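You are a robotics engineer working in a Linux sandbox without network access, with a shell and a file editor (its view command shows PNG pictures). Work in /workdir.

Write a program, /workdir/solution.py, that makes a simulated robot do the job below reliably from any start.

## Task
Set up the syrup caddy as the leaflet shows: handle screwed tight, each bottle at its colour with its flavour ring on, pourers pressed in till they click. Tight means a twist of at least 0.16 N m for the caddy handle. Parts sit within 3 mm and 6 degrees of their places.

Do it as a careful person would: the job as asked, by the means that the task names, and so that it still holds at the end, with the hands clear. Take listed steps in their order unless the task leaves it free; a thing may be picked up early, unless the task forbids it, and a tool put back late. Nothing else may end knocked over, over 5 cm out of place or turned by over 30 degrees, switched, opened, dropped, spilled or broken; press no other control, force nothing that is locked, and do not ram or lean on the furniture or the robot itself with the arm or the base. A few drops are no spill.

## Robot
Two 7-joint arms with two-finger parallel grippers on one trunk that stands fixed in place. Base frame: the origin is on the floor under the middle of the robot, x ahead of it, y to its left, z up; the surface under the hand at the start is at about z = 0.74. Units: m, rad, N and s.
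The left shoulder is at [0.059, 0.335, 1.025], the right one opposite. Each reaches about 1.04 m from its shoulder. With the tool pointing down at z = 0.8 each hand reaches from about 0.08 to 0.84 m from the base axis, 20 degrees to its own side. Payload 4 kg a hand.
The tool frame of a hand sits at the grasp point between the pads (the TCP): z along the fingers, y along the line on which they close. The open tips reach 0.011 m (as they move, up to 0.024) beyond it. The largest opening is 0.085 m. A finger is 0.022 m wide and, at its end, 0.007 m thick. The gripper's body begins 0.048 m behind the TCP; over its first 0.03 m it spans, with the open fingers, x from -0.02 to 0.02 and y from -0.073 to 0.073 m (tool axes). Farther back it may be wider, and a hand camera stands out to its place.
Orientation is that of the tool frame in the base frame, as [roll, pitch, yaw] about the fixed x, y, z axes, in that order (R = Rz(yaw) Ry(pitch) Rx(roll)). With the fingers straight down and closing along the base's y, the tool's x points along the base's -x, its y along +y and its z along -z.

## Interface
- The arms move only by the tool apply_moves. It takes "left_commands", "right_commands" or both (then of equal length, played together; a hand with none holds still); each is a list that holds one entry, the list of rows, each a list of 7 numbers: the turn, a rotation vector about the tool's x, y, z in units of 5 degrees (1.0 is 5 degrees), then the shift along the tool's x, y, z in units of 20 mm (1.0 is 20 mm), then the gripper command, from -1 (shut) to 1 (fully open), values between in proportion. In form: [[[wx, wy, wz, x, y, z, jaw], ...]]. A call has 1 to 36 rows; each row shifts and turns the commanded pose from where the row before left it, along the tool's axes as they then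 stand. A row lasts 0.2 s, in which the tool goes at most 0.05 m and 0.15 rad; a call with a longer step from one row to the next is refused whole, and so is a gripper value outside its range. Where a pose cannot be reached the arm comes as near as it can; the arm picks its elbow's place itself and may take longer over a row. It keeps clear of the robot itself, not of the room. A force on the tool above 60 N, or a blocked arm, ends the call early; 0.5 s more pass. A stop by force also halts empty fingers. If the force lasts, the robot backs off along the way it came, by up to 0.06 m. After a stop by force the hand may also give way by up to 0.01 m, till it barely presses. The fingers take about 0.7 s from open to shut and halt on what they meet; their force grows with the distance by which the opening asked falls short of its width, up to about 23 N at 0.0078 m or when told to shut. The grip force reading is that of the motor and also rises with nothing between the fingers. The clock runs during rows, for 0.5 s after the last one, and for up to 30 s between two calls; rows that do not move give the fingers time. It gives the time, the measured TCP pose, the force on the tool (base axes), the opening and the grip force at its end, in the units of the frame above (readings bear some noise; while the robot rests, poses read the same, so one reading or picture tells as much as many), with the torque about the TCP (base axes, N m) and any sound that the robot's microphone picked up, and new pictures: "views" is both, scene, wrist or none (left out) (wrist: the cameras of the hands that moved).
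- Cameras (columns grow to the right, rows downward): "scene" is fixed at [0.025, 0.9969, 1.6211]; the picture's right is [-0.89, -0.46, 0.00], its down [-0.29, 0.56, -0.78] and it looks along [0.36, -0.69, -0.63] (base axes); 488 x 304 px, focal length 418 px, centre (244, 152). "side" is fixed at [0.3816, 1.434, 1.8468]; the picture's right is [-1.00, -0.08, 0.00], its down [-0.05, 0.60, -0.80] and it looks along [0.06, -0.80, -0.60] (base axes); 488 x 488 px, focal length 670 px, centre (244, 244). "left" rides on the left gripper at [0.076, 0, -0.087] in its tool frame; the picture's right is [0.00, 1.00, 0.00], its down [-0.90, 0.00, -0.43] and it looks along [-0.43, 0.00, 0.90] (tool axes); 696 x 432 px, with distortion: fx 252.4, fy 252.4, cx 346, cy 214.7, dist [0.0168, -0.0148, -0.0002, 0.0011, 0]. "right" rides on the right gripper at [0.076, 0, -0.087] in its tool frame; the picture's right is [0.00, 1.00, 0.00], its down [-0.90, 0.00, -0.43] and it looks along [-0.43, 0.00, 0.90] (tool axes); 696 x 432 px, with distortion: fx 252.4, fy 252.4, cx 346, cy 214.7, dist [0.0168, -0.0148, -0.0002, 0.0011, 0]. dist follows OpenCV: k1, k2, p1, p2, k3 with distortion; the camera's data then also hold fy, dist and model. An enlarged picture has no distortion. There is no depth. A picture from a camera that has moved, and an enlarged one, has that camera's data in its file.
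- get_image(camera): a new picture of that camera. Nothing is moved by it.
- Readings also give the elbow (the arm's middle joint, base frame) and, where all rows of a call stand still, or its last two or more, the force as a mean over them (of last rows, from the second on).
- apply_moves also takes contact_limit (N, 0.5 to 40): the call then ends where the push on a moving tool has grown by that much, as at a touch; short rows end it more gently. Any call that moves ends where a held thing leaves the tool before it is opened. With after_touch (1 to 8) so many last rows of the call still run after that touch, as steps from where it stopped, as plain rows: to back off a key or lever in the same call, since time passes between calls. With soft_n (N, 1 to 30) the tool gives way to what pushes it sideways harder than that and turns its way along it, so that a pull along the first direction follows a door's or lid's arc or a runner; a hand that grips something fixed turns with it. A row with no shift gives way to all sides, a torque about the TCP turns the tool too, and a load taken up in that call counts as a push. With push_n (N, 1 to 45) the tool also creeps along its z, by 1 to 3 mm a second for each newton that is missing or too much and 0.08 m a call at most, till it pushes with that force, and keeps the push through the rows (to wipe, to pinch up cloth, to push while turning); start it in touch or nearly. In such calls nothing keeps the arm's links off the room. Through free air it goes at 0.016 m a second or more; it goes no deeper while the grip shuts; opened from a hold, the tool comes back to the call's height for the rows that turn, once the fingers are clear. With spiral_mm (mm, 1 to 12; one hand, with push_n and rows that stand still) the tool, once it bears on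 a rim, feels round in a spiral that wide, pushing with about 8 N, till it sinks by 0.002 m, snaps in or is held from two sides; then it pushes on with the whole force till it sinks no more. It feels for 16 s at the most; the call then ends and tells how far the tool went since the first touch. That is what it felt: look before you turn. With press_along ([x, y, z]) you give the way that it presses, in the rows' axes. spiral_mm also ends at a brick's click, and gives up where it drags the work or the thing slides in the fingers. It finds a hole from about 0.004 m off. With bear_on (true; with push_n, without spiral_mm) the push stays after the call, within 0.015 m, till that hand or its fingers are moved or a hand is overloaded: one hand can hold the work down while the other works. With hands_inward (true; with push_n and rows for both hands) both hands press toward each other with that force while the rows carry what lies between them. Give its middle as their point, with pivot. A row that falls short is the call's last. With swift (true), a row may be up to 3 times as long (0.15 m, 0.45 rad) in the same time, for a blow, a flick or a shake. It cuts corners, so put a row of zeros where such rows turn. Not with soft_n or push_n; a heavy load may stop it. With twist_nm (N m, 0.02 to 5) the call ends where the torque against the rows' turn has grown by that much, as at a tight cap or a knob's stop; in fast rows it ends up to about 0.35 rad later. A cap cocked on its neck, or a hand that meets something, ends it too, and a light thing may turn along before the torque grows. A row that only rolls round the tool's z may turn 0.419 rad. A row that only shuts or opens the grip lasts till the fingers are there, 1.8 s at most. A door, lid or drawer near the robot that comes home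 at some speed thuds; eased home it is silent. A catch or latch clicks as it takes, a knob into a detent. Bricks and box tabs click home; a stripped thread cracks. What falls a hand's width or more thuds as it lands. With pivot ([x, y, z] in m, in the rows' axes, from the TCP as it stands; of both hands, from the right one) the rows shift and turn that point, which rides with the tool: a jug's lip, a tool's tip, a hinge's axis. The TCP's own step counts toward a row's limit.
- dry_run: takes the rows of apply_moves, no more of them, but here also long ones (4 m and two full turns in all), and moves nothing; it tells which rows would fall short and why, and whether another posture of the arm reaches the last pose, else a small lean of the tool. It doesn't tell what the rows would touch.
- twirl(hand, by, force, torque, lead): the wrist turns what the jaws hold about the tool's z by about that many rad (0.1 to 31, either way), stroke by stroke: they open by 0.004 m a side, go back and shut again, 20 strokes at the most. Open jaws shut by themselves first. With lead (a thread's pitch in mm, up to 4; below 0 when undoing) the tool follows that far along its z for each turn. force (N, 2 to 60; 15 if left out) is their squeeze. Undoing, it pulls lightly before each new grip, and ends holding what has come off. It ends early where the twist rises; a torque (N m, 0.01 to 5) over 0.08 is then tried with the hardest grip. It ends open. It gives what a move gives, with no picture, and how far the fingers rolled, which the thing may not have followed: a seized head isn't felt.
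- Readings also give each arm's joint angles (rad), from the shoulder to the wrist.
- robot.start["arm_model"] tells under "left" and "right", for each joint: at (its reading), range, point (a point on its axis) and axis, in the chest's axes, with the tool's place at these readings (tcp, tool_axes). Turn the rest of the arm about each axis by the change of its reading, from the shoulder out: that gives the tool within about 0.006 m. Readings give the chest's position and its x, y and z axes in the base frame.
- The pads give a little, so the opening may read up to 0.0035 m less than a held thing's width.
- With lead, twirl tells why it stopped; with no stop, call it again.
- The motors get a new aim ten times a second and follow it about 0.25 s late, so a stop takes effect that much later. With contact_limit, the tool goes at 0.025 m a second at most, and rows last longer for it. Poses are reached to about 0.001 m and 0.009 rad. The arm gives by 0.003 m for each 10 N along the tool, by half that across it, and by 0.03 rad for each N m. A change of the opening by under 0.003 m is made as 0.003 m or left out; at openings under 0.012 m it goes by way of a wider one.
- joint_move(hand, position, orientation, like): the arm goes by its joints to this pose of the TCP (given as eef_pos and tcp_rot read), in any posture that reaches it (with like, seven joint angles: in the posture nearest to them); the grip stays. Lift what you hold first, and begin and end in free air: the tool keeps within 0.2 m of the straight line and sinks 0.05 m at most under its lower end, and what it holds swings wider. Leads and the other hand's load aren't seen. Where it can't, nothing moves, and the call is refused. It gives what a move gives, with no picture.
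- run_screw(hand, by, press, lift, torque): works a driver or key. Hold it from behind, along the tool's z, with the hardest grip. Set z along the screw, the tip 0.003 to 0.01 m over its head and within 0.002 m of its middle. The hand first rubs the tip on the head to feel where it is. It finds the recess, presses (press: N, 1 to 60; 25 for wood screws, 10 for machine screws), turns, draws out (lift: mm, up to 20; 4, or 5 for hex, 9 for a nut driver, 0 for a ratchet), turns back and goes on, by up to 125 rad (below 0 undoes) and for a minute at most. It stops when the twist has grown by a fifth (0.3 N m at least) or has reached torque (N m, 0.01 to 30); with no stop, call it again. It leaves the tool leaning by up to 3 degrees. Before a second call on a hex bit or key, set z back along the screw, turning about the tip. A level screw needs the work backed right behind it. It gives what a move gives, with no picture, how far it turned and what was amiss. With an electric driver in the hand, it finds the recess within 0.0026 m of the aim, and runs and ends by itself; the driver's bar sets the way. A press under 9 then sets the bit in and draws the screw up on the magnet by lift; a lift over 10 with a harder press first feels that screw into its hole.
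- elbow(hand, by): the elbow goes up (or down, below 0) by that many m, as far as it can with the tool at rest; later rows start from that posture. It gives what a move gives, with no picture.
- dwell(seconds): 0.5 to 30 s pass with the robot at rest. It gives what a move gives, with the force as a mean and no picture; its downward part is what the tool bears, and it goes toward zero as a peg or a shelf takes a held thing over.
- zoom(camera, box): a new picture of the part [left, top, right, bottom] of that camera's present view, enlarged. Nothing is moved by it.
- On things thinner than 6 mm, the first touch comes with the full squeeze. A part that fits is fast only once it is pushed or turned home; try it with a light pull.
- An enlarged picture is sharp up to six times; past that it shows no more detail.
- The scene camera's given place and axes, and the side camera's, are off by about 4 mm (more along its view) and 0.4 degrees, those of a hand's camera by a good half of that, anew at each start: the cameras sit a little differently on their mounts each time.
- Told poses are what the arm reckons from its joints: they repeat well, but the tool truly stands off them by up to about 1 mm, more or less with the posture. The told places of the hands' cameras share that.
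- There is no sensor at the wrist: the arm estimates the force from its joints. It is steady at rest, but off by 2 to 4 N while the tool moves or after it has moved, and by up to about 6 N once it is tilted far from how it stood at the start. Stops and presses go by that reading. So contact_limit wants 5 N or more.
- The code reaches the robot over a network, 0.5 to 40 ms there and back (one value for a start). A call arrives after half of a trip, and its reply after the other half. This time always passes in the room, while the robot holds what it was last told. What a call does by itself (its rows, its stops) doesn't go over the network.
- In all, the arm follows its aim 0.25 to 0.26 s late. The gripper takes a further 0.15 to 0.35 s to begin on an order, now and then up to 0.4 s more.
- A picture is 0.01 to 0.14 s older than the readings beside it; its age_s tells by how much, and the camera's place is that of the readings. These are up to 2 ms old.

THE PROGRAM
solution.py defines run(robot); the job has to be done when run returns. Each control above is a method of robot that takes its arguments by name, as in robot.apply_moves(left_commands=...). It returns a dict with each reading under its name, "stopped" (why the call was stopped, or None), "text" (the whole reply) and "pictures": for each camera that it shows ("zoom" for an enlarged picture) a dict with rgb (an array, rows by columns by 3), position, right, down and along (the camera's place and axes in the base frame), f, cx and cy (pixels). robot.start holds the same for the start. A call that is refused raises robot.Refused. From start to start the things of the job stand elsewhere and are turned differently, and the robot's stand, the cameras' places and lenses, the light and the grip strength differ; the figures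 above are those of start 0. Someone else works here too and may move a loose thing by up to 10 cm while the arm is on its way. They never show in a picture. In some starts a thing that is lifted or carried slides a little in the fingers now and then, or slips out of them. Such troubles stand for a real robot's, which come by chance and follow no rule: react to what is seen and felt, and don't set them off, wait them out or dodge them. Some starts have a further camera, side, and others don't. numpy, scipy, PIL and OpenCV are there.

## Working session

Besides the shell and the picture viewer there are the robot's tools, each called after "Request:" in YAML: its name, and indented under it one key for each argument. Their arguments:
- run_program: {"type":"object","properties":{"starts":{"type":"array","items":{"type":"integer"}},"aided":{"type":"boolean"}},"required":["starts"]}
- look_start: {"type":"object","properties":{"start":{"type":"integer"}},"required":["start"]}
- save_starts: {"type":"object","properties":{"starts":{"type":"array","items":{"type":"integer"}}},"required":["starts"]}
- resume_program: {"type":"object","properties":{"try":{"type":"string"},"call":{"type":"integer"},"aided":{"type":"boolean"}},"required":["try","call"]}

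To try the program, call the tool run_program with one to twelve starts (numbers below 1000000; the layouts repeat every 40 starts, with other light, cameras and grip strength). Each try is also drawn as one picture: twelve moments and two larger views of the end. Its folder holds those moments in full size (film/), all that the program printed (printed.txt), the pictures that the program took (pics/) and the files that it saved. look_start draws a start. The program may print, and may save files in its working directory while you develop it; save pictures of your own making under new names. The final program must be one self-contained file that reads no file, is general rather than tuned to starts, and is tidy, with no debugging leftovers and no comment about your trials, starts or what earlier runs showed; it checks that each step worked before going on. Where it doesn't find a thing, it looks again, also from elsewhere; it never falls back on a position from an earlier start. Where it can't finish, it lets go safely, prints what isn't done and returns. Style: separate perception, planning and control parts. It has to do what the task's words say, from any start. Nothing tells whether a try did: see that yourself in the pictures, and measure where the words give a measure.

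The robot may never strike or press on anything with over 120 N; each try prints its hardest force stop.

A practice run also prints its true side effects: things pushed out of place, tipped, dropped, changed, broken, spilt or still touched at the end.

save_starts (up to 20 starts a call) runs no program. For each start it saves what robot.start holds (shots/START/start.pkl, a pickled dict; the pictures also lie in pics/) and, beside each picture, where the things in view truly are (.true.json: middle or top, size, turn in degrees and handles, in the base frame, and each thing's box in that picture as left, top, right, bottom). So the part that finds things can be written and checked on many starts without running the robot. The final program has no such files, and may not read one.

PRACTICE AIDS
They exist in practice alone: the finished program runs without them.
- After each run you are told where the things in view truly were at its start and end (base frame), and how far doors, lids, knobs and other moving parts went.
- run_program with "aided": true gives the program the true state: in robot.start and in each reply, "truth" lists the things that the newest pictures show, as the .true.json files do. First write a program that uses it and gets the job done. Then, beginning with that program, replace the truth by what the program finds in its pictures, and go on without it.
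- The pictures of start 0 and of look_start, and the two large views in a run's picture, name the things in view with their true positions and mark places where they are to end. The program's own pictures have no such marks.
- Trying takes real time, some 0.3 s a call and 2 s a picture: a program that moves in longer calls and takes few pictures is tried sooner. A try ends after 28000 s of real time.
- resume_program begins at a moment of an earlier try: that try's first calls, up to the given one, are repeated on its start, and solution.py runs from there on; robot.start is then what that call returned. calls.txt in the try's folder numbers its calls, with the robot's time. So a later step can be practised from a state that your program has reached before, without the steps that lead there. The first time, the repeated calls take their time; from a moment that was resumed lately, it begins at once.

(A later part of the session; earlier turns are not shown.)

```bash
cd /workdir; cat src/20_view.py src/21_find.py
```

```text
# ======================================================================================
# Perception
# ======================================================================================

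TABLE_COLOUR = np.array([0.855, 0.69, 0.463])
FULL_SCALE = 220


def white_balance(rgb):
    """Channel gains that give the table top, which fills most of the picture, its own colour."""
    pixels = rgb[::3, ::3].reshape(-1, 3) / 255 + 0.01
    warm = pixels[(pixels[:, 0] > 1.3 * pixels[:, 2]) & (pixels[:, 0] < 1.5 * pixels[:, 1])]
    if len(warm) < 500:
        return np.ones(3)
    return TABLE_COLOUR / np.median(warm[warm[:, 1] > 0.75 * np.percentile(warm[:, 1], 80)], axis=0)


def tone_map(colour, tone):
    """For each pixel, from 0 to 1, how surely it has the named paint."""
    if tone == "label":
        return np.max([tone_map(colour, flavour) for flavour in FLAVOURS], axis=0)
    r, g, b = np.moveaxis(np.log(colour + 0.03), -1, 0)
    top = colour.max(-1)
    if tone == "cherry":
        return ramp(r - np.maximum(g, b) - 0.6 * np.maximum(g - b, 0), 0.4, 0.62)
    if tone == "mint":
        return ramp(g - np.maximum(r, b), 0.06, 0.25)
    if tone == "grape":
        return ramp(np.minimum(r, b) - g, 0.06, 0.24) * ramp(b - r, -0.35, -0.1)
    if tone == "lemon":
        return ramp(g - b - 1.5 * np.abs(r - g), 0.28, 0.55)
    if tone == "black":
        return ramp(top, 0.38, 0.26) * ramp(np.ptp(colour, axis=-1), 0.10, 0.05)
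    if tone == "wood":
        return ramp(colour[..., 1], 0.47, 0.38) * ramp(r - b, 0.1, 0.25) * ramp(r - g, 0.8, 0.6)
    if tone == "brown":
        return ramp(r - g, 0.33, 0.45) * ramp(g - b, 0.1, 0.25)
    return ramp(colour.min(-1), 0.5, 0.62) * ramp(r - b, 0.38, 0.25)


class View:
    """One picture as a pinhole view with balanced colours."""

    def __init__(self, picture, gain, mount=np.eye(4), hand=None):
        rgb, self.focal = picture["rgb"], picture["f"]
        self.centre = np.array([picture["cx"], picture["cy"]]) - 0.5
        if "dist" in picture:
            matrix = np.array([[self.focal, 0, self.centre[0]], [0, self.focal, self.centre[1]], [0, 0, 1]])
            rgb = cv2.undistort(rgb, matrix, np.array(picture["dist"]))
        self.colour = np.clip(rgb * (gain * FULL_SCALE / 255) + 0.5, 0, 255).astype(np.uint8)
        self.size = np.array(rgb.shape[1::-1])
        self.pose = frame(picture["position"], np.array([picture[k] for k in ("right", "down", "along")]).T) @ mount
        self.eye, self.hand = self.pose[:3, 3], hand
        self._tone, self._layers, self._free = None, {}, None

    def widened(self, tool, width, squeezed):
        """The view in which a soft part that the fingers squeeze has its own width again."""
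        view, across = copy.copy(self), np.outer(tool[:3, 1], tool[:3, 1])
        view.pose = frame(self.eye, (np.eye(3) + (squeezed / width - 1) * across) @ self.pose[:3, :3])
        view.hand = Solid.union(gripper_blocks(width)).at(tool)
        return view

    def project(self, points):
        local = (points - self.eye) @ self.pose[:3, :3]
        return self.centre + self.focal * local[..., :2] / np.maximum(local[..., 2:], 1e-3)

    def sees(self, points, border=3):
        pixels = self.project(points)
        return ((pixels > border) & (pixels < self.size - 1 - border)).all(-1)

    def sees_past_hand(self, points):
        """Like sees, for many points that all lie beyond the fingers."""
        if self._free is None:
            pixels = np.stack(np.meshgrid(*(np.arange(0, n + 8, 8) for n in self.size)), -1)
            rays = unit(np.dstack([(pixels - self.centre) / self.focal, np.ones(pixels.shape[:2])]))
            reach = self.hand.first_hits(self.eye, rays.reshape(-1, 3) @ self.pose[:3, :3].T)[0]
            self._free = cv2.erode(np.isinf(reach).reshape(pixels.shape[:2]).astype(np.uint8), np.ones((3, 3)))
        column, row = np.clip(self.project(points) / 8 + 0.5, 0, self.size // 8).astype(int).T
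        return self.sees(points) & (self._free[row, column] > 0)

    def scale(self, point):
        """Pixels per metre at a point."""
        return self.focal / max((point - self.eye) @ self.pose[:3, 2], 0.02)

    def sample(self, tone, blur, pixels):
        """Red, green, blue and tone at the pixels, after blurring by about so many pixels."""
        level = int(np.clip(round(np.log2(blur)), -1, 5))
        if tone != self._tone:
            tones = tone_map(cv2.GaussianBlur(self.colour, (0, 0), 0.7) * np.float32(1 / FULL_SCALE), tone)
            self._tone, self._layers = tone, {None: np.dstack([self.colour, (tones * FULL_SCALE).astype(np.uint8)])}
        if level not in self._layers:
            self._layers[level] = cv2.GaussianBlur(self._layers[None], (0, 0), 2.0**level)
        grid = np.ascontiguousarray(pixels.reshape(-1, pixels.shape[-2], 2), np.float32)
        values = cv2.remap(self._layers[level], grid, None, cv2.INTER_LINEAR, borderMode=cv2.BORDER_REPLICATE)
        return values.reshape(pixels.shape[:-1] + (4,)) * np.float32(1 / FULL_SCALE)


class Probes:
    """The visible outline points of a model in one view, and what should show at each."""

    def __init__(self, model, pose, view, around=None, stride=1):
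        points, ways, blocks, roles = (a[::stride] for a in model.outline(place(inverse(pose), view.eye)))
        self.model, self.view = model, view
        world = place(pose, points)
        across = np.cross(ways @ pose[:3, :3].T, unit(world - view.eye))
        length, across = np.where(roles == FILL, 1.0, np.linalg.norm(across, axis=1)), unit(across)
        own = model.solid.only(model.solid.paints != "glass").at(pose)
        reach, paints = Solid.union([own] + self._nearby(place(pose, model.middle), around)).first_hits(
            view.eye, unit(np.r_[world - 3e-4 * across, world + 3e-4 * across] - view.eye))
        reach, paints = reach.reshape(2, -1), paints.reshape(2, -1)
        seen = (reach.max(0) > np.linalg.norm(world - view.eye, axis=1) - 0.001) & view.sees(world)
        toned, glass = paints == model.tone, model.solid.paints[blocks] == "glass"
        seen &= toned.all(0) | (roles != FILL)
        sign = (toned[0] * 1.0 - toned[1]) * (roles == EDGE) * ~glass
        faint = glass | (paints[0] == paints[1])
        weight = length * np.where((sign != 0) | (roles != EDGE), 1.0, np.where(faint, 0.25, 0.6))
        self.points, self.ways, self.roles = points[seen], ways[seen], roles[seen]
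        self.sign, self.weight = sign[seen], weight[seen]

    def _nearby(self, middle, around):
        solids = [s for s in (around, self.view.hand) if s is not None]
        ray = unit(middle - self.view.eye)
        return [s.only((np.linalg.norm(np.cross(s.centres - middle, ray), axis=1) < s.bounds + self.model.radius)
                       & (s.paints != "room")) for s in solids]

    def normals(self, pose):
        """World points, their pixels and the outline's normals in the picture."""
        world = place(pose, self.points)
        pixels = self.view.project(world)
        way = unit(self.view.project(world + 1e-4 * self.ways @ pose[:3, :3].T) - pixels)
        return world, pixels, np.c_[way[:, 1], -way[:, 0]]

    def responses(self, pixels, normals, width, sharp=False):
        """From 0 to 1, how well the picture agrees with each probe at the given pixels."""
        before, on, after = (self.view.sample(self.model.tone, width / 2, pixels + k * width * normals)
                             for k in (-1, 0, 1))
        step = before - after
        contrast = np.sqrt((step[..., :3] ** 2).sum(-1))
        contrast = contrast / (contrast + (0.3 if sharp else 0.15))
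        toned = self.sign * step[..., 3]
        if sharp:
            toned = contrast * ramp(toned, -0.3, 0.15)
        ridge = np.maximum((on - (before + after) / 2)[..., :3].mean(-1), 0)
        edge = np.where(self.sign != 0, toned, contrast)
        return np.choose(self.roles, [edge, ridge / (ridge + 0.08), on[..., 3] * (not sharp)])

    def crisp_edges(self, pixels, normals, reach):
        """From 0 to 1, whether a crisp edge runs the right way at each whole pixel across each probe."""
        across, along = np.arange(-reach - 3, reach + 4)[:, None, None, None], np.array([-1.5, 0.0, 1.5])[:, None, None]
        grid = pixels + across * normals + along * np.c_[normals[:, 1], -normals[:, 0]]
        patch = np.sqrt(self.view.sample(self.model.tone, 1, grid)[..., :3])
        step = np.linalg.norm((patch[2:] - patch[:-2]).mean(1), axis=-1)
        skew = np.linalg.norm(patch[3:-3, 2] - patch[3:-3, 0], axis=-1) / 1.5
        peak = step[2:-2] - np.minimum(step[:-4], step[4:])
        return ramp(peak, 0.008, 0.025) * ramp(skew / (step[2:-2] + 1e-6), 0.45, 0.2)

    def tally(self, pose, play):
        """Edges found and expected, paint found and expected; the view may be off by the play in m."""
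        world, pixels, normals = self.normals(pose)
        scale, fill = self.view.scale(world.mean(0)), self.roles == FILL
        slack, shifts = int(max(1, round(0.0004 * scale))), lattice(play * scale, max(1.0, play * scale / 3))[:, :2]
        steps = np.round(shifts @ normals.T).astype(int)
        reach = slack + np.abs(steps).max()
        crisp = cv2.dilate(self.crisp_edges(pixels, normals, reach), np.ones((2 * slack + 1, 1)))
        weight, painted = self.weight * ~fill, fill | (self.sign != 0)
        found = np.take_along_axis(crisp, steps + reach, 0) @ weight
        inside = pixels + shifts[found.argmax()] - (self.sign * max(1.5, 0.001 * scale))[:, None] * normals
        return found.max(), weight.sum(), self.view.sample(self.model.tone, 1, inside)[:, 3] @ painted, painted.sum()


def agreement(model, pose, views, around=None):
    """From 0 to 1: the share of a model's edges that the pictures show, if they also show its paint."""
    totals = np.array([0.0, 4.0, 4.0, 10.0])
    for view in views:
        probes = Probes(model, pose, view, around)
        if len(probes.points):
            totals += probes.tally(pose, 0.001 * (len(views) > 1))
    return totals[0] / totals[1] * ramp(totals[2] / totals[3], 0.0, 0.3)


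def facing(views, model, pose):
    """The views that show a good part of a thing."""
    return [view for view in views if view.sees(place(pose, model.skin)).mean() > 0.35]


def scan(model, pose, views, width, offsets=np.zeros((1, 3)), around=None, stride=1):
    """The match, from 0 to 1, of a model at a pose shifted by each of the offsets."""
    total, count = np.zeros(len(offsets)), 1e-9
    for view in views:
        probes = Probes(model, pose, view, around, stride)
        if len(probes.points):
            world, _, normals = probes.normals(pose)
            pixels = view.project(world + offsets[:, None])
            span = max(1.3, width * view.scale(world.mean(0)))
            total += probes.responses(pixels, normals, span) @ probes.weight
            count += probes.weight.sum()
    return total / (count + 8.0 / stride)


def refine(model, pose, views, widths, spreads, around=None, prior=None):
    """Fit a pose to the pictures' edges, searching within ever smaller widths.

    The six spreads (m, rad; along the base axes, or a 6 x 6 covariance) say how far the pose
    may be from the prior one.  Each view may be a little off as a whole.
    """
    prior = pose if prior is None else prior
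    stiffness = np.linalg.inv(spreads if np.ndim(spreads) == 2 else np.diag(np.square(spreads)))
    slack = np.zeros((len(views), 2))
    for width in widths:
        all_probes = [Probes(model, pose, view, around) for view in views]
        for _ in range(2):
            pivot = place(pose, model.middle)
            away = np.r_[pivot - place(prior, model.middle), turn_vector(pose[:3, :3] @ prior[:3, :3].T)]
            rows = [_edge_rows(p, pose, pivot, width, shift) for p, shift in zip(all_probes, slack)]
            step, slack = _solve_edges(rows, views, pivot, stiffness, away, slack)
            spin = turn(step[3:])
            pose = frame(pivot + step[:3] - spin @ pivot, spin) @ pose
    return pose


def _edge_rows(probes, pose, pivot, width, shift):
    """For each probe: how its pixel follows the pose, how far off the edge is, and its trust."""
    view = probes.view
    if len(probes.points) < 5:
        return np.zeros((0, 8)), np.zeros(0), np.zeros(0), 1.0
    world, pixels, normals = probes.normals(pose)
    reach = max(2.0, width * view.scale(pivot))
    steps = np.linspace(-reach, reach, 15)
    line = pixels + shift + steps[:, None, None] * normals
    response = probes.responses(line, normals, max(1.2, reach / 3.5), sharp=True)
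    best = np.clip((response * (1 - 0.35 * (steps / reach)[:, None] ** 2)).argmax(0), 1, 13)
    low, peak, high = (response[best + k, np.arange(len(best))] for k in (-1, 0, 1))
    fraction = np.clip((high - low) / np.maximum(2 * (2 * peak - low - high), 1e-6), -0.7, 0.7)
    miss = steps[best] + fraction * (steps[1] - steps[0])
    moves = np.stack([((view.project(world + 1e-4 * axis) - pixels) * normals).sum(1) / 1e-4 for axis in np.eye(3)], 1)
    trust = probes.weight * ramp(peak, 0.06, 0.4) * (peak + 0.02 > np.maximum(low, high))
    return np.c_[moves, np.cross(world - pivot, moves), normals], miss, trust, max(0.7, reach / 4)


def _solve_edges(rows, views, pivot, stiffness, away, slack):
    """A robust least-squares step for the pose and for each view's own shift."""
    size = 6 + slack.size
    base, pull, blocks = np.zeros((size, size)), np.zeros(size), []
    base[:6, :6], pull[:6] = stiffness, -stiffness @ away
    for i, (view, (jacobian, miss, trust, noise)) in enumerate(zip(views, rows)):
        own = slice(6 + 2 * i, 8 + 2 * i)
        give = (0.002 * view.focal if len(views) > 1 else 0.01) ** -2
        base[own, own], pull[own] = give * np.eye(2), -give * slack[i]
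        wide = np.zeros((len(miss), size))
        wide[:, :6], wide[:, own] = jacobian[:, :6], jacobian[:, 6:]
        blocks.append(np.c_[wide / noise, miss / noise, trust])
    table = np.concatenate(blocks)
    jacobian, miss, trust, step = table[:, :-2], table[:, -2], table[:, -1], np.zeros(size)
    for softness in (3.0, 1.5, 1.0, 1.0):
        weight = 0.25 * trust / (1 + ((miss - jacobian @ step) / softness) ** 2) ** 2
        step = np.linalg.solve(base + (jacobian.T * weight) @ jacobian, pull + (jacobian.T * weight) @ miss)
    return step[:6], slack + step[6:].reshape(-1, 2)


PART_KINDS = ("handle", "bottle", "ring", "pourer")
PADS = Model("pads", gripper_blocks(0.085), "black", 0.001, -0.01)
FREE = (0.01, 0.01, 0.01, 0.3, 0.3, 0.3)
RESTING = (0.01, 0.01, 0.003, 0.15, 0.15, 0.3)
FLAT = (0.02, 0.02, 0.0005, 0.002, 0.002, 0.1)
PINCH = 0.013 * Z
SWINGS = np.r_[-48:-12:4, -12:12:2, 12:49:4]


def camera_mount(view, tool):
    """How the camera truly sits relative to its told place, from a view of the open pads."""
    starts = lattice(0.004, 0.002, (-0.004, -0.002, 0.0, 0.002, 0.004))
    start = shifted(tool, starts[scan(PADS, tool, [view], 0.001, starts).argmax()])
    seen = refine(PADS, start, [view], (0.002, 0.001, 0.0005), [0.003] * 3 + [0.0015] * 3, prior=tool)
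    return inverse(view.pose) @ tool @ inverse(seen) @ view.pose


def judged(model, pose, views, around=None):
    """A thing with its match; a part, which must rest on something, loses by floating or sinking in."""
    match = agreement(model, pose, facing(views, model, pose), around)
    if model.kind in PART_KINDS:
        clearance = around.distances(place(pose, np.r_[model.skin, [model.middle]])).min()
        match *= 1 - 0.3 * ramp(clearance, 0.003, 0.01) - 0.5 * ramp(-clearance, 0.004, 0.012)
    return Thing(model, pose, match)


def promising(model, guesses, views, offsets, width, around=None):
    """Each guessed pose at its best offset, with a rough match."""
    for pose in guesses:
        matches = scan(model, pose, views, width, offsets, around, stride=3)
        yield Thing(model, shifted(pose, offsets[matches.argmax()]), matches.max())


def best_of(things):
    return max(things, key=lambda thing: thing.match)


def find_fixture(model, views, centre, reach, step, heading=0.0):
    """A large thing that stands on the table within reach of a centre, turned about to a heading."""
    guesses = [frame((*centre[:2], TABLE_Z), about(Z, heading + yaw)) for yaw in rad(np.arange(-24, 25, 6))]
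    rough = best_of(promising(model, guesses, views, lattice(reach, step), 0.7 * step))
    return judged(model, refine(model, rough.pose, views, np.geomspace(step, 0.002, 4), FLAT), views)


def hot_spots(views, tone, size, points, count):
    """The points, well apart, at which the views agree that they show a small patch of the tone."""
    values = np.full((len(views), len(points)), np.nan)
    for row, view in zip(values, views):
        inside = np.flatnonzero(view.sees_past_hand(points))
        if len(inside):
            pixels = np.resize(view.project(points[inside]), (len(inside) // 1000 + 1, 1000, 2))
            blur = size * view.scale(points[inside].mean(0))
            tones = view.sample(tone, blur, pixels)[..., 3] - view.sample(tone, 4 * blur, pixels)[..., 3]
            row[inside] = np.sqrt(np.maximum(tones.ravel()[:len(inside)], 0))
    score = (np.nansum(values, 0) / (np.isfinite(values).sum(0) + 1)) ** 2
    spots = []
    while len(spots) < count and score.max() > 0.05:
        spots.append(points[score.argmax()])
        score[np.linalg.norm(points[:, :2] - spots[-1][:2], axis=1) < 3.8 * size] = 0
    return spots


def resting_poses(model, spot):
    """The ways in which a part whose middle is near a spot may have come to rest; upright ones first."""
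    tilts = {"ring": {0: 1, 25: 6, 90: 4}, "pourer": {0: 1, 68: 8, 90: 12, 112: 12},
             "bottle": {0: 1, 90: 12}, "handle": {0: 1, 86: 24}}[model.kind]
    for tilt, count in tilts.items():
        for k in range(count):
            axes = about(Z, 2 * np.pi * k / count) @ about(Y, rad(tilt))
            above = -((model.skin - model.middle) @ axes[2]).min()
            levels = [TABLE_Z + above] + [TABLE_Z + BOARD_TOP + above] * (tilt == 0)
            for level in levels if spot[2] < levels[-1] + 0.025 else levels[:1] + [spot[2]]:
                yield frame(np.r_[spot[:2], level] - axes @ model.middle, axes)


def find_at(model, views, spot, around, reach=0.016):
    """The best pose for a part whose coloured middle is near a spot."""
    views = [view for view in views if view.sees_past_hand(spot[None])[0]]
    views = sorted(views, key=lambda v: -v.scale(spot) * (0.4 + v.sees(spot, 0.03 * v.scale(spot))))[:4]
    if not views:
        return Thing(model, frame(spot))
    width = 0.003 if model.kind == "pourer" else 0.004
    rough = list(promising(model, resting_poses(model, spot), views[:3], lattice(reach, width), width))
    rough = [best_of(rough[:2])] + sorted(rough[2:], key=lambda thing: -thing.match)[:2]

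    def settled(pose):
        pose = refine(model, pose, views, np.geomspace(1.2 * width, 0.001, 3), RESTING, around)
        return judged(model, pose, views, around)

    best = best_of(settled(thing.pose) for thing in rough)
    if model.kind == "bottle":
        best = best_of([best, settled(best.pose @ frame((0, 0, 0.0942), about(X, np.pi)))])
    return best


def find_parts(model, views, points, around, wanted=1):
    """The best matches for a kind of part among the points, best first."""
    size = 0.006 if model.kind == "pourer" else 0.009
    found = [find_at(model, views, spot, around) for spot in hot_spots(views, model.tone, size, points, wanted + 4)]
    distinct = []
    for thing in sorted(found, key=lambda t: -t.match):
        if all(np.linalg.norm(thing.middle - other.middle) > 0.022 for other in distinct):
            distinct.append(thing)
    return distinct


def with_spout(body, views, around):
    """A pourer's full pose, from that of its round body."""
    turns = [body.pose @ frame(axes=about(Z, angle)) for angle in rad(np.arange(0, 360, 12))]
    pose = max(turns, key=lambda pose: scan(POURER, pose, views, 0.0012, around=around)[0])
    pose = refine(POURER, pose, views, (0.002, 0.001, 0.0007), FREE, around)
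    return judged(POURER, pose, views, around)


def followed(thing, views, around):
    """A thing fitted anew near the pose that it is believed to have."""
    views = facing(views, thing.model, thing.pose)
    if not views:
        return Thing(thing.model, thing.pose)
    offsets = lattice(0.006, 0.002)
    matches = scan(thing.model, thing.pose, views, 0.002, offsets, around, stride=2)
    start = shifted(thing.pose, offsets[(matches - 4 * np.linalg.norm(offsets, axis=1)).argmax()])
    if thing.model.kind not in PART_KINDS:
        spreads = FLAT
    else:
        spreads = RESTING if len(views) > 1 else (0.005, 0.005, 0.0003, 0.01, 0.01, 0.03)
    pose = refine(thing.model, start, views, (0.002, 0.001, 0.0006), spreads, around, thing.pose)
    return judged(thing.model, pose, views, around)


def refound(thing, views, around):
    """A part fitted anew near its believed place, however it has come to rest there."""
    return best_of([followed(thing, views, around), find_at(thing.model, views, thing.middle, around, 0.024)])


def levelled(thing, views, around):
    """A part that stands nearly straight on the table or a board, made to stand exactly so."""
    levels = TABLE_Z + np.array([0.0, BOARD_TOP])
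    level = levels[np.abs(levels - thing.pose[2, 3]).argmin()]
    if tilt_of(thing.pose) > rad(5) or abs(level - thing.pose[2, 3]) > 0.004:
        return thing
    axes = swing_to(thing.pose[:3, 2], Z) @ thing.pose[:3, :3]
    pose = frame(np.r_[thing.middle[:2], level], axes)
    return Thing(thing.model, refine(thing.model, pose, views, (0.0015, 0.0007), FLAT, around), thing.match)


def fit_held(model, in_hand, tool, view, around):
    """Where a held part lies in the tool's frame, and its match.

    It is taken to have slid down or swung in the fingers only where that fits clearly better.
    """
    down, slides = tool[:3, :3] @ (-tool[2, :3] * (1, 0, 1)), np.arange(0, 0.0201, 0.001)

    def fitted(pose, slide, swing):
        own = np.diag([0.0008, 0.0005, 0.0008, 0.005, swing, 0.005]) ** 2
        own[3:, 3:] += 0.03**2 * np.outer(in_hand[:3, 2], in_hand[:3, 2])
        lever = np.kron(np.eye(2), tool[:3, :3])
        lever[:3, 3:] = np.cross(np.eye(3), place(pose, model.middle) - place(tool, PINCH)).T @ tool[:3, :3]
        spreads = lever @ own @ lever.T
        spreads[:3, :3] += slide**2 * np.outer(down, down)
        pose = refine(model, pose, [view], (0.002, 0.001, 0.0005), spreads, around)
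        return Thing(model, pose, agreement(model, pose, [view], around))

    def slipped(angle):
        pose = tool @ frame(PINCH, about(Y, angle)) @ frame(-PINCH) @ in_hand
        doubts = 3 * slides + 0.1 * abs(angle)
        merits = scan(model, pose, [view], 0.001, np.outer(slides, down), around) - doubts
        return merits.max(), doubts[merits.argmax()], shifted(pose, slides[merits.argmax()] * down)

    best, margin = fitted(tool @ in_hand, 0.001, 0.012), 0.03
    for _, doubt, pose in sorted(map(slipped, rad(SWINGS)), key=lambda slip: -slip[0])[:3]:
        other = fitted(pose, 0.002, 0.04)
        if other.match - doubt > best.match + margin:
            best, margin = other, -doubt
    return inverse(tool) @ best.pose, best.match


def label_order(caddy, views):
    """The flavours of the caddy's cups, read from the labels in front of them."""
    shares = np.zeros((4, 4))
    for cup, y in enumerate(CUP_PLACES):
        points = place(caddy.pose, lattice((0.004, 0.018), 0.004) + (-0.0375, y, 0.0187))
        for view in views:
            if view.sees_past_hand(points).all():
                shares[cup] += [view.sample(f, 1, view.project(points))[..., 3].mean() for f in FLAVOURS]
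    order = max(itertools.permutations(range(4)), key=lambda order: np.sqrt(shares[range(4), order]).sum())
    return [FLAVOURS[i] for i in order]
```

```bash
cd /workdir; cat src/22_scene.py src/30_arm.py src/31_space.py src/32_plan.py
```

```text
PARTS = {"handle": HANDLE,
         **{f"{flavour} ring": RINGS[flavour] for flavour in FLAVOURS},
         **{f"{flavour} bottle": BOTTLES[flavour] for flavour in FLAVOURS},
         **{f"pourer {number}": POURER for number in (1, 2, 3, 4)}}
FIXTURES = {"bottle board": (BOTTLE_BOARD, (0.03, 0.28, 0.0)),
            "pourer board": (POURER_BOARD, (0.04, -0.27, 0.0)),
            "leaflet": (LEAFLET, (0.2, 0.0, 0.0))}
PAINT_HEIGHTS = {"handle": (0.154, 0.015), "ring": (0.01, 0.022, 0.034),
                 "bottle": (0.022, 0.04, 0.06), "pourer": (0.013, 0.024, 0.035)}
MOUTHS = {"handle": (STUD_TOP, STUD_TOP - CUP_FLOOR), "bottle": (CUP_RIM, CUP_RIM - CUP_FLOOR),
          "ring": (CUP_FLOOR + BOTTLE_TOP, BOTTLE_TOP - RING_SEAT), "pourer": (CUP_FLOOR + BOTTLE_TOP, STEM)}
COMFORT = {"board": 0.003, "leaflet": 0.015}


@dataclass
class Socket:
    """Where a part is to sit, how deep it goes in (nothing on the bare table), and whether its turn counts."""

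    pose: np.ndarray
    depth: float = 0.0
    keyed: bool = False


class Scene:
    """What is known of the table: the things by name, and the room about them."""

    def __init__(self):
        self.things, self.flavours, self.origin = {}, list(FLAVOURS), None
        self.room = [box((0.15, 1.3), (-1.0, 1.2), (0.6, TABLE_Z), "room")]

    def furnish(self, caddy):
        """Add the wall at the table's right end and the shelf over its back, with a margin."""
        self.things["caddy"], self.origin = caddy, caddy.pose[:3, 3]
        x, y, _ = self.origin
        self.room += [box((-0.5, 1.3), (y - 1.0, y - 0.66), (0.6, 2.0), "room"),
                      box((x + 0.08, x + 0.6), (-1.0, 1.2), (1.34, 1.42), "room"),
                      box((x + 0.43, x + 0.6), (-1.0, 1.2), (0.6, 2.0), "room")]

    def obstacles(self, *without):
        """Solids, each with the gap that a hand should like to keep from it."""
        return [(solid, 0.003) for solid in self.room] + [
            (thing.solid, COMFORT.get(thing.model.kind, 0.01))
            for name, thing in self.things.items() if name not in without]

    def around(self, *without):
        return Solid.union([solid for solid, _ in self.obstacles(*without)])

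    def on_caddy(self, name):
        x, y, z = place(inverse(self.things["caddy"].pose), self.things[name].pose[:3, 3])
        return name in PARTS and abs(x) < 0.03 and abs(y) < 0.126 and z > 0.012

    def update(self, name, thing):
        """Take in a new sight of a thing; what stands on the caddy goes along with it."""
        if name == "caddy":
            motion = thing.pose @ inverse(self.things[name].pose)
            for rider in [self.things[other] for other in self.things if self.on_caddy(other)]:
                rider.pose = motion @ rider.pose
        self.things[name] = thing

    def search_points(self, name, centre, reach):
        """The places at which a part's paint might show, apart from those that other things explain."""
        model = PARTS[name]
        points = lattice(reach, 0.005, PAINT_HEIGHTS[model.kind]) + (*centre[:2], TABLE_Z)
        points = points[(points[:, 0] > self.origin[0] - 0.34) & (points[:, 0] < self.origin[0] + 0.4)]
        for other, thing in self.things.items():
            alike = thing.solid.only(np.isin(thing.model.solid.paints, ("white", "label", model.tone)))
            if other != name and len(alike.paints):
                points = points[alike.distances(points).min(0) > 0.01]
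        return points

    def socket(self, kind, flavour=None):
        """The place of the handle, or of one flavour's bottle, ring or pourer."""
        y = CUP_PLACES[self.flavours.index(flavour)] if flavour else 0.0
        mouth, depth = MOUTHS[kind]
        return Socket(self.things["caddy"].pose @ frame((0.0, y, mouth - depth)), depth, keyed=kind == "pourer")


# ======================================================================================
# Planning
# ======================================================================================

class Arm:
    """Kinematics of one arm, built from the robot's own description of it."""

    def __init__(self, model, chest):
        self.limits = np.array(model["range"])
        self.at = np.array(model["at"])
        self.points = place(chest, np.array(model["point"]))
        self.axes = unit(np.array(model["axis"])) @ chest[:3, :3].T
        self.tool = chest @ frame(model["tcp"], np.array(model["tool_axes"]).T)
        tool, points, axes = (part[0] for part in self.forward(np.zeros((1, 7))))
        self.signs = np.sign(axes[:, 1] + axes[:, 2])
        self.shoulder = np.r_[points[0, :2], points[1, 2]]
        self.lengths = np.diff([points[1, 2], points[3, 2], points[5, 2], tool[2, 3]])
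        self.stretched_axes = tool[:3, :3]

    def forward(self, joints):
        """Tool poses, joint points and joint axes for a batch of postures."""
        moved = np.broadcast_to(np.eye(4), (len(joints), 4, 4))
        points, axes = [], []
        for point, axis, angle in zip(self.points, self.axes, (joints - self.at).T):
            points.append(place(moved, point))
            axes.append(moved[:, :3, :3] @ axis)
            spin = about(axis, angle)
            moved = moved @ frame(point - spin @ point, spin)
        return moved @ self.tool, np.stack(points, 1), np.stack(axes, 1)

    def follow(self, joints, poses, steps=3):
        """The postures nearest to the given ones that reach the poses, and the miss in m."""
        for _ in range(steps):
            tool, points, axes = self.forward(joints)
            twist = turn_vector(poses[:, :3, :3] @ np.swapaxes(tool[:, :3, :3], 1, 2))
            error = np.c_[poses[:, :3, 3] - tool[:, :3, 3], twist]
            jacobian = np.concatenate([np.cross(axes, tool[:, None, :3, 3] - points), axes], 2)
            normal = np.swapaxes(jacobian, 1, 2) @ jacobian + 1e-4 * np.eye(6)
            joints = joints + np.clip(jacobian @ np.linalg.solve(normal, error[..., None]), -0.4, 0.4)[..., 0]
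        return joints, np.linalg.norm(poses[:, :3, 3] - self.forward(joints)[0][:, :3, 3], axis=1)

    def solve(self, poses, swivel, flipped):
        """Postures with the elbow swung out of its highest place and the wrist either way."""
        upper, lower, hand = self.lengths
        line = poses[:, :3, 3] - hand * poses[:, :3, 2] - self.shoulder
        span = np.clip(np.linalg.norm(line, axis=1, keepdims=True), 0.2, upper + lower - 1e-3)
        line = unit(line)
        up = unit(Z - line * line[:, 2:])
        along = (upper**2 - lower**2 + span**2) / (2 * span)
        out = np.cos(swivel)[:, None] * up + np.sin(swivel)[:, None] * np.cross(line, up)
        elbow = along * line + np.sqrt(upper**2 - along**2) * out
        angles, axes = [], np.eye(3)
        for link in (unit(elbow), unit(span * line - elbow), poses[:, :3, 2]):
            local = (link[:, None] @ axes)[:, 0]
            angles += [heading_of(local), np.arccos(np.clip(local[:, 2], -1, 1))]
            axes = axes @ about(Z, angles[-2]) @ about(Y, angles[-1])
        rest = np.swapaxes(axes, 1, 2) @ poses[:, :3, :3] @ self.stretched_axes.T
        joints = np.stack(angles + [heading_of(rest[:, :, 0])], 1)
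        back = np.abs(joints[:, 0]) > rad(115)
        joints[back] = joints[back] * [1, -1, 1, 1, 1, 1, 1] + [np.pi, 0, np.pi, 0, 0, 0, 0]
        joints[flipped] = joints[flipped] * [1, 1, 1, 1, 1, -1, 1] + [0, 0, 0, 0, np.pi, 0, np.pi]
        return self.follow(wrapped(joints * self.signs), poses)

    def room(self, joints):
        """How far the postures stay from the nearest joint limit."""
        return np.minimum(joints - self.limits[:, 0], self.limits[:, 1] - joints).min(-1)

    def links(self, joints):
        """Balls that cover the upper arm and the forearm."""
        points = self.forward(joints)[1]
        steps = np.linspace(0, 1, 8)[:, None]
        centres = [points[:, i, None] + steps * (points[:, i + 2, None] - points[:, i, None]) for i in (1, 3)]
        return balls_at(np.concatenate(centres, 1)[:, 2:], 0.062)

    def solid(self, joints):
        """The whole arm as an obstacle to the other one."""
        tool, points, _ = (part[0] for part in self.forward(joints[None]))
        line = [self.shoulder - 0.3 * Z, points[1], points[3], points[5], tool[:3, 3]]
        return Solid.union([rod(a, b, 0.07, "room") for a, b in zip(line, line[1:])])


FREE_AIR = 0.02
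STRETCH = (0.30, 0.728)


def balls_at(points, radius=0.0):
    points = np.asarray(points, float)
    return np.concatenate([points, np.full(points.shape[:-1] + (1,), radius)], -1)


def carried(poses, balls):
    """The balls of a shape at each of the tool's poses."""
    radii = np.broadcast_to(balls[:, 3:], (len(poses), len(balls), 1))
    return np.concatenate([place(poses, balls[:, :3]), radii], -1)


@functools.lru_cache
def empty_hand(opening, closing=0.0):
    """Balls that cover the hand, its camera and wrist, and what the tips gain in closing by so much."""
    gripper = Solid.union(gripper_blocks(opening))
    pads = gripper.at(frame((tip_depth(opening - closing) - tip_depth(opening)) * Z))
    bulk = Solid.union([cone(-0.14, -0.078, 0.0425, "hand"),
                        box((-0.058, -0.03), (-0.02, 0.02), (-0.117, -0.08), "hand"),
                        box((0.03, 0.1), (-0.022, 0.022), (-0.12, -0.08), "hand"),
                        box((0.03, 0.088), (-0.045, 0.045), (-0.175, -0.142), "hand")])
    return np.r_[balls_at(gripper.only(gripper.paints == "black").surface(0.008)),
                 balls_at(pads.only(pads.styles == "full").surface(0.012)),
                 balls_at(gripper.only(gripper.paints == "hand").surface(0.016), 0.001),
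                 balls_at(bulk.surface(0.022), 0.005),
                 balls_at(np.arange(-0.14, -0.33, -0.03)[:, None] * Z, 0.054)]


def laden_hand(width, model, in_hand):
    return np.r_[empty_hand(width), balls_at(place(in_hand, model.hull))]


class Space:
    """Where one arm may go among obstacles, each given with the gap that it likes to be kept."""

    def __init__(self, arm, obstacles):
        self.arm = arm
        self.solids, self.comfort = [o[0] for o in obstacles], np.array([o[1] for o in obstacles])

    def gaps(self, balls, cap=FREE_AIR + 0.005):
        return np.stack([solid.least_gaps(balls, cap) for solid in self.solids], -1)

    def crowding(self, gaps):
        """A cost for passing near things, endless for touching them."""
        return np.where(gaps.min(-1) < 0.0004, np.inf, 2 * (ramp(gaps / self.comfort, 1, 0) ** 2).sum(-1))

    def within_reach(self, poses):
        wrists = poses[:, :3, 3] - self.arm.lengths[2] * poses[:, :3, 2]
        spans = np.linalg.norm(wrists - self.arm.shoulder, axis=1)
        return (spans > STRETCH[0]) & (spans < STRETCH[1])

    def strain(self, joints, miss):
        """A cost for postures near joint limits, singular ones and obstacles."""
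        room, gaps = self.arm.room(joints), self.gaps(self.arm.links(joints), 0.04).min(1)
        cost = (ramp(room, 0.5, 0.1) ** 2 + ramp(np.abs(joints[:, 5]), 0.5, 0.15) ** 2 + ramp(gaps, 0.04, 0.01) ** 2
                + 0.5 * ramp(np.abs(joints[:, 4]), 1.3, 2.6))
        return np.where((miss < 0.001) & (room > 0.1) & (gaps > 0.01), cost, np.inf)

    def postures(self, poses, near):
        """For each pose, the easiest posture and its cost."""
        swivels = np.tile(rad([0, -15, 15, -30, 30, -50, 50]), 2)
        every, flipped = np.tile(swivels, len(poses)), np.tile(np.arange(14) > 6, len(poses))
        joints, miss = self.arm.solve(np.repeat(poses, 14, 0), every, flipped)
        cost = (self.strain(joints, miss) + 0.8 * every**2 + 0.12 * np.abs(joints - near).max(1)).reshape(-1, 14)
        return joints.reshape(-1, 14, 7)[np.arange(len(poses)), cost.argmin(1)], cost.min(1)

    def appraise(self, poses, rise, shape, near):
        """Costs of working at the poses, and the postures at the given rise above them."""
        costs, joints = np.full(len(poses), np.inf), np.zeros((len(poses), 7))
        above = shifted(poses, rise * Z)
        left = np.flatnonzero(self.within_reach(poses) & self.within_reach(above))
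        if len(left):
            gaps = [self.gaps(carried(shifted(poses[left], h * Z), shape), self.comfort.max())
                    for h in np.linspace(0, rise, 3 if rise else 1)]
            costs[left] = self.crowding(np.min(gaps, 0))
            left = np.flatnonzero(np.isfinite(costs))
        if len(left):
            joints[left], strain = self.postures(above[left], near)
            lower = self.strain(*self.arm.follow(joints[left], poses[left]))
            costs[left] += np.maximum(strain, lower)
        return costs, joints

    def corridor(self, pose, joints, shape):
        """The best straight way from a pose into free air: its end's pose and posture, or None."""
        start = self.gaps(carried(pose[None], shape))[0]
        if start.min() >= FREE_AIR:
            return pose, joints
        ways = np.array([Z] + [about(Z, bearing) @ about(Y, slope) @ Z for slope in rad([25, 50, 80])
                               for bearing in rad(np.arange(0, 360, 45))])
        costs, best = 0.3 * (1 - ways[:, 2]), (np.inf, None)
        for length in (0.008, 0.016, 0.028, 0.04, 0.055, 0.07, 0.09, 0.11, 0.13, 0.15, 0.18):
            left = np.flatnonzero(costs + 3 * length < best[0])
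            if not len(left):
                break
            poses = shifted(pose, length * ways[left])
            gaps = self.gaps(carried(poses, shape))
            costs[left] += 0.5 * self.crowding(np.where(gaps >= start - 0.0002, np.maximum(gaps, 0.001), gaps))
            ends, miss = self.arm.follow(np.tile(joints, (len(left), 1)), poses, 5)
            costs[left[(miss > 0.001) | (self.arm.room(ends) < 0.06) | ~self.within_reach(poses)]] = np.inf
            totals = np.where(gaps.min(1) >= FREE_AIR, costs[left] + 3 * length, np.inf)
            if totals.min() < best[0]:
                best = totals.min(), (poses[totals.argmin()], ends[totals.argmin()])
        return best[1]

    def _passable(self, start, end, shape, upright, margin, extra):
        steps = np.linspace(0, 1, 3 + int(np.abs(end - start).max() / 0.04))[:, None]
        joints = start + steps * (end - start)
        tools = self.arm.forward(joints)[0]
        path = tools[:, :3, 3]
        stray = np.linalg.norm(path - path[0] - steps * (path[-1] - path[0]), axis=1).max()
        if stray > 0.16 or path[:, 2].min() < min(path[0, 2], path[-1, 2]) - 0.04:
            return False
        if upright is not None:
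            tilts = tilt_of(tools @ upright)
            if tilts.max() > max(tilts[0], tilts[-1]) + rad(25):
                return False
        away = np.minimum(*(np.linalg.norm(path - path[i], axis=1) for i in (0, -1)))
        needed = margin + extra * ramp(away, 0.02, 0.1)
        return ((self.gaps(self.arm.links(joints), 0.04).min(1) > 0.005).all()
                and (self.gaps(carried(tools, shape), 0.04).min(1) > needed).all())

    def _detours(self, joints):
        """Postures near one, with the tool higher up or nearer to the shoulder."""
        tool = self.arm.forward(joints[None])[0][0]
        inward = unit((self.arm.shoulder - tool[:3, 3]) * (1, 1, 0))
        moves = np.array([up * Z + back * way for up, back, way in (
            (0.04, 0.0, X), (0.09, 0.0, X), (0.05, 0.04, inward), (0.12, 0.08, inward), (0.2, 0.1, inward),
            (0.02, 0.1, -X), (0.06, 0.2, -X), (0.02, 0.18, inward), (0.15, 0.2, inward))])
        moved, miss = self.arm.follow(np.tile(joints, (len(moves), 1)), shifted(tool, moves), 6)
        return list(moved[(miss < 0.002) & (self.arm.room(moved) > 0.1)])

    def route(self, start, goal, shape, home, upright=None):
        """Postures to pass through by straight joint moves, the goal last, or None."""
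        middle = (start + goal) / 2
        nodes = [start, goal, middle, home, np.r_[home[:6], start[6]], np.r_[home[:6], goal[6]]]
        nodes = np.array(nodes + [posture for base in (start, goal, middle, home) for posture in self._detours(base)])
        room = self.gaps(carried(self.arm.forward(nodes)[0], shape), 0.04).min(1)
        margin = min(0.014, room[:2].min() - 0.003)
        for extra in (0.012, 0.0):
            useful = (room > margin + extra) | (np.arange(len(nodes)) < 2)
            path = shortest_path(nodes[useful], lambda a, b: self._passable(a, b, shape, upright, margin, extra))
            if path is not None:
                return path
        return None


def shortest_path(nodes, passable):
    """The nodes that lead from the first to the second; links are only tested when they are wanted."""
    steps = np.abs(nodes[:, None] - nodes)
    lengths, checked = steps.max(-1) + 0.1 * steps.sum(-1) + 0.4, set()
    while True:
        distances, before = dijkstra(lengths, indices=0, return_predecessors=True)
        if np.isinf(distances[1]):
            return None
        path = [1]
        while path[0] != 0:
            path.insert(0, before[path[0]])
        for link in zip(path, path[1:]):
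            if link not in checked and not passable(*nodes[list(link)]):
                lengths[link] = lengths[link[::-1]] = np.inf
                break
            checked.add(link)
        else:
            return nodes[path[1:]]


SPINS = rad(np.arange(0, 360, 10))
JAW_PLAY = 0.012
HOVER = 0.014
CAMERA = np.array([0.076, 0.0, -0.087])


@dataclass(frozen=True)
class Grip:
    """A way to hold a part: where on its axis, how far the finger tips pass that point, at what leans."""

    height: float
    width: float
    bite: float
    leans: tuple
    give: float = 0.0035
    for_mounting: bool = True
    for_standing: bool = True

    def grasps(self, spins, lean=0.0, share=1.0):
        """Tool poses in the part's frame."""
        axes = about(Z, spins) @ about(Y, rad(lean)) @ DOWN
        return frame(self.height * Z, axes) @ frame((share * self.bite - tip_depth(self.width)) * Z)

    @property
    def open_shape(self):
        return empty_hand(self.width + JAW_PLAY, JAW_PLAY)


GRIPS = {"handle": [Grip(0.143, 0.031, 0.012, (0, 10, 20, 45, 60, 75, 90, 105)),
                    Grip(0.09, 0.01, 0.005, (75, 90, 105), for_mounting=False)],
         "bottle": [Grip(0.104, 0.0246, 0.011, (0, 10, 20, 30, 40)),
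                    Grip(0.056, 0.044, 0.010, (45, 60, 75, 90, 105, 120), for_mounting=False)],
         "ring": [Grip(0.009, 0.041, 0.006, (0, 10, 20, 30, 45, 60, 75, 90))],
         "pourer": [Grip(0.022, 0.0296, 0.003, (0, 10, 20, 30), give=0.008),
                    Grip(0.022, 0.0296, 0.007, (45, 60, 75, 90, 105, 120, 135), give=0.008, for_standing=False)]}


@dataclass
class Visit:
    """The way in to a working pose: from free air to a point above it, then straight down."""

    side: str
    grip: Grip
    pose: np.ndarray
    rise: float
    outer: np.ndarray
    joints: np.ndarray


def awkwardness(poses):
    """A cost for a tool that leans, or whose fingers do not close level."""
    lean, skew = np.pi - tilt_of(poses), np.abs(np.pi / 2 - np.arccos(np.clip(poses[:, 2, 1], -1, 1)))
    return np.where((lean < rad(100)) & (skew < rad(35)), 0.9 * lean + 0.5 * lean**2 + 2 * skew, np.inf)


class Choices:
    """The tool poses at which one arm could take or leave a part, with their costs."""

    def __init__(self, planner, side, name, thing, grip, grasps, rise, near, laden_first):
        self.side, self.grip, self.rise, self.poses = side, grip, rise, thing.pose @ grasps
        self.empty = planner.space(side, name, extra=[(thing.solid, 0.004)]), grip.open_shape
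        self.laden = planner.space(side, name), laden_hand(grip.width, thing.model, inverse(grasps[0]))
        self.passes = [self.laden, self.empty] if laden_first else [self.empty, self.laden]
        self.costs, self.joints, self.found = awkwardness(self.poses), np.zeros((len(grasps), 7)), {}
        left = np.isfinite(self.costs)
        costs, self.joints[left] = self.empty[0].appraise(self.poses[left], rise, grip.open_shape, near)
        self.costs[left] += costs + planner.whim(len(costs))

    def visit(self, index):
        """The way in to one of the poses, if there is a way in and a way out."""
        if index not in self.found:
            inner = shifted(self.poses[index], self.rise * Z)
            ways = [space.corridor(inner, self.joints[index], shape) for space, shape in self.passes]
            self.found[index] = all(ways) and Visit(self.side, self.grip, self.poses[index], self.rise, *ways[0])
        if not self.found[index]:
            self.costs[index] = np.inf
        return self.found[index]

    def best(self):
        while np.isfinite(self.costs.min()):
            if self.visit(self.costs.argmin()):
                return self.visit(self.costs.argmin())
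        return None


class Planner:
    """Chooses hands, grasps, postures and viewpoints for the scene as it is known."""

    def __init__(self, arms, scene):
        self.arms, self.scene, self.homes = arms, scene, {}
        self.variety, self.random = 0.0, np.random.default_rng(0)
        for side, arm in arms.items():
            pose = frame((0.37, 1.15 * arm.shoulder[1], 1.05), DOWN)
            self.homes[side] = np.r_[arm.solve(pose[None], np.zeros(1), np.zeros(1, bool))[0][0, :6], 1.5]
        self.parked = {side: arm.solid(self.homes[side]) for side, arm in arms.items()}

    def whim(self, count):
        """Extra costs that make a renewed try differ from the one that failed."""
        return self.variety * self.random.random(count)

    def space(self, side, *without, extra=(), other=None):
        other = other or next(solid for key, solid in self.parked.items() if key != side)
        return Space(self.arms[side], self.scene.obstacles(*without) + [(other, 0.02), *extra])

    def viewpoint(self, point, distance, bearing, tilt, hands, ignore=None, apart_from=()):
        """The side, tool pose and posture for a clear look at a point from about the given way.

        The hands come as side: (joints, opening, cost of using it).
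        """
        grid = np.meshgrid(np.arange(-105, 106, 15), [12, 25, 38, 52], [-60, -30, 0, 30, 60])
        bearings, tilts, rolls = (rad(values.ravel()) for values in grid)
        axes = about(Z, bearings) @ about(Y, -tilts) @ about(Z, rolls) @ about(Y, rad(12)) @ DOWN
        sights = axes @ about(Y, rad(-12))[:, 2]
        poses = frame(point - distance * sights - axes @ CAMERA, axes)
        wanted = about(Z, bearing) @ about(Y, -tilt) @ -Z
        costs = 2 * np.arccos(np.clip(sights @ wanted, -1, 1)) + 0.3 * np.abs(rolls)
        for eye in apart_from:
            costs += 2 * ramp(sights @ unit(point - eye), np.cos(rad(40)), 1.0)
        if ignore:
            around = self.scene.around(ignore)
            for target in point + 0.012 * np.array([X, -X, Y, -Y, Z]):
                costs += 0.5 * (around.first_hits(target, -sights)[0] < distance)
        best = (np.inf, None)
        for side, (joints, opening, extra) in sorted(hands.items(), key=lambda item: item[1][2]):
            space = self.space(side)
            left = np.flatnonzero((costs + extra < best[0]) & space.within_reach(poses))
            left = left[np.argsort(costs[left])][:48]
            if len(left):
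                postures, strain = space.postures(poses[left], joints)
                clear = space.gaps(carried(poses[left], empty_hand(opening)), 0.04).min(1) > 0.035
                totals = np.where(clear, costs[left] + strain + extra + self.whim(len(left)), np.inf)
                if totals.min() < best[0]:
                    best = totals.min(), (side, poses[left[totals.argmin()]], postures[totals.argmin()])
        return best[1]

    def _styles(self, thing, sockets):
        """Each way to hold a part for each socket, with the least that it can cost."""
        spins = SPINS + heading_of(thing.pose[2, :2])
        grips = [grip for grip in GRIPS[thing.model.kind] if grip.for_standing or tilt_of(thing.pose) > rad(20)]
        for grip, socket, share in itertools.product(grips, sockets, (1.0, 0.6, 0.25)):
            for lean in {sign * lean for lean in grip.leans for sign in (-1, 1)}:
                grasps = grip.grasps(spins, lean, share)
                own = 1.2 * (1 - share) + self.whim(1)[0]
                least = own + awkwardness(thing.pose @ grasps).min() + awkwardness(socket.pose @ grasps).min()
                if np.isfinite(least) and (grip.for_mounting or not socket.depth):
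                    yield least, own, grip, grasps, socket

    def pick_rise(self, thing, grip):
        top = place(thing.pose, thing.model.hull)[:, 2].max()
        return max(0.035, top - place(thing.pose, grip.height * Z)[2] + 0.025)

    def transfer(self, name, sockets, limit=np.inf):
        """The best visit for picking a part up so that it can go to one of the sockets, and that socket."""
        thing, best, picks = self.scene.things[name], (limit, None), {}
        for least, own, grip, grasps, socket in sorted(self._styles(thing, sockets), key=lambda style: style[0]):
            if least + 0.5 > best[0]:
                break
            for side, home in self.homes.items():
                key = side, grasps.tobytes()
                if key not in picks:
                    picks[key] = Choices(self, side, name, thing, grip, grasps, self.pick_rise(thing, grip), home, False)
                pick = picks[key]
                if own + pick.costs.min() + awkwardness(socket.pose @ grasps).min() >= best[0]:
                    continue
                put = Choices(self, side, name, Thing(thing.model, socket.pose), grip, grasps,
                              socket.depth + HOVER, home, True)
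                extra = own + 0.12 * np.abs(pick.joints[:, None] - put.joints).max(-1)
                extra += socket.keyed * 1.5 * (1 - np.eye(len(SPINS)))
                while (table := extra + pick.costs[:, None] + put.costs).min() < best[0]:
                    i, k = np.unravel_index(table.argmin(), table.shape)
                    if pick.visit(i) and put.visit(k):
                        best = table[i, k], (pick.visit(i), socket)
        return best[1]

    def placing(self, side, load, socket, near):
        """The best visit for putting a held part into a socket."""
        grasps = frame(axes=about(Z, SPINS)) @ inverse(load.in_hand)
        put = Choices(self, side, load.name, Thing(load.model, socket.pose), load.grip, grasps,
                      socket.depth + HOVER, near, True)
        put.costs[1:] += 1.5 * socket.keyed
        return put.best()

    def free_spots(self, name, near, lying):
        """A few sockets on the bare table in front, where a part can wait for a better grasp."""
        model, caddy = PARTS[name], self.scene.things["caddy"].pose[:3, 3]
        points = lattice((0.12, 0.42), 0.03) + (0.47, caddy[1], TABLE_Z + 0.01)
        things = Solid.union([thing.solid for other, thing in self.scene.things.items() if other != name])
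        room = things.distances(points).min(0) - model.radius * lying
        points = points[(room > 0.045) & (points[:, 0] > self.scene.origin[0] - 0.25)]
        costs = (np.abs(points[:, 1] - (near[1] + caddy[1]) / 2) + np.abs(points[:, 0] - 0.47)
                 - 2 * np.minimum(things.distances(points).min(0), 0.1) + 0.1 * self.whim(len(points)))
        sockets = []
        while len(sockets) < 3 and np.isfinite(costs.min(initial=np.inf)):
            spot = points[costs.argmin()]
            costs[np.linalg.norm(points - spot, axis=1) < 0.1] = np.inf
            axes = about(Y, -np.pi / 2 * lying)
            above = -((model.hull - model.middle) @ axes[2]).min()
            sockets.append(Socket(frame(np.r_[spot[:2], TABLE_Z + above] - axes @ model.middle, axes)))
        return sockets

    def twisting(self, name, angle):
        """The best visit for turning a mounted part about its axis from above, and how far it can turn."""
        thing, best = self.scene.things[name], (np.inf, None)
        grip = GRIPS[thing.model.kind][0]
        upright = Thing(thing.model, frame(thing.pose[:3, 3], swing_to(thing.pose[:3, 2], Z) @ thing.pose[:3, :3]))
        steps = int(np.ceil(abs(angle) / SPINS[1]))
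        for (side, home), lean in itertools.product(self.homes.items(), (0, -10, 10) if angle else (0,)):
            choices = Choices(self, side, name, upright, grip, grip.grasps(SPINS, lean), 0.03, home, False)
            choices.passes = [choices.empty]
            runs = np.arange(len(SPINS))[:, None] + int(np.sign(angle)) * np.arange(steps + 1)
            arm = self.arms[side]
            roll = np.eye(7)[6] * SPINS[1] * np.sign(arm.forward(home[None])[2][0, 6, 2])
            for index in np.flatnonzero(np.isfinite(choices.costs)):
                costs = np.maximum.accumulate(choices.costs[runs[index] % len(SPINS)])
                costs[arm.room(choices.joints[index] + np.outer(runs[index] - index, roll)) < 0.25] = np.inf
                costs[:-1] += 3 + 0.3 * np.arange(steps, 0, -1)
                costs[0] = np.inf if steps else costs[0]
                if costs.min() < best[0] and choices.visit(index):
                    reach = np.sign(angle) * min(abs(angle), costs.argmin() * SPINS[1])
                    best = costs.min(), (choices.visit(index), reach)
        return best[1]
```

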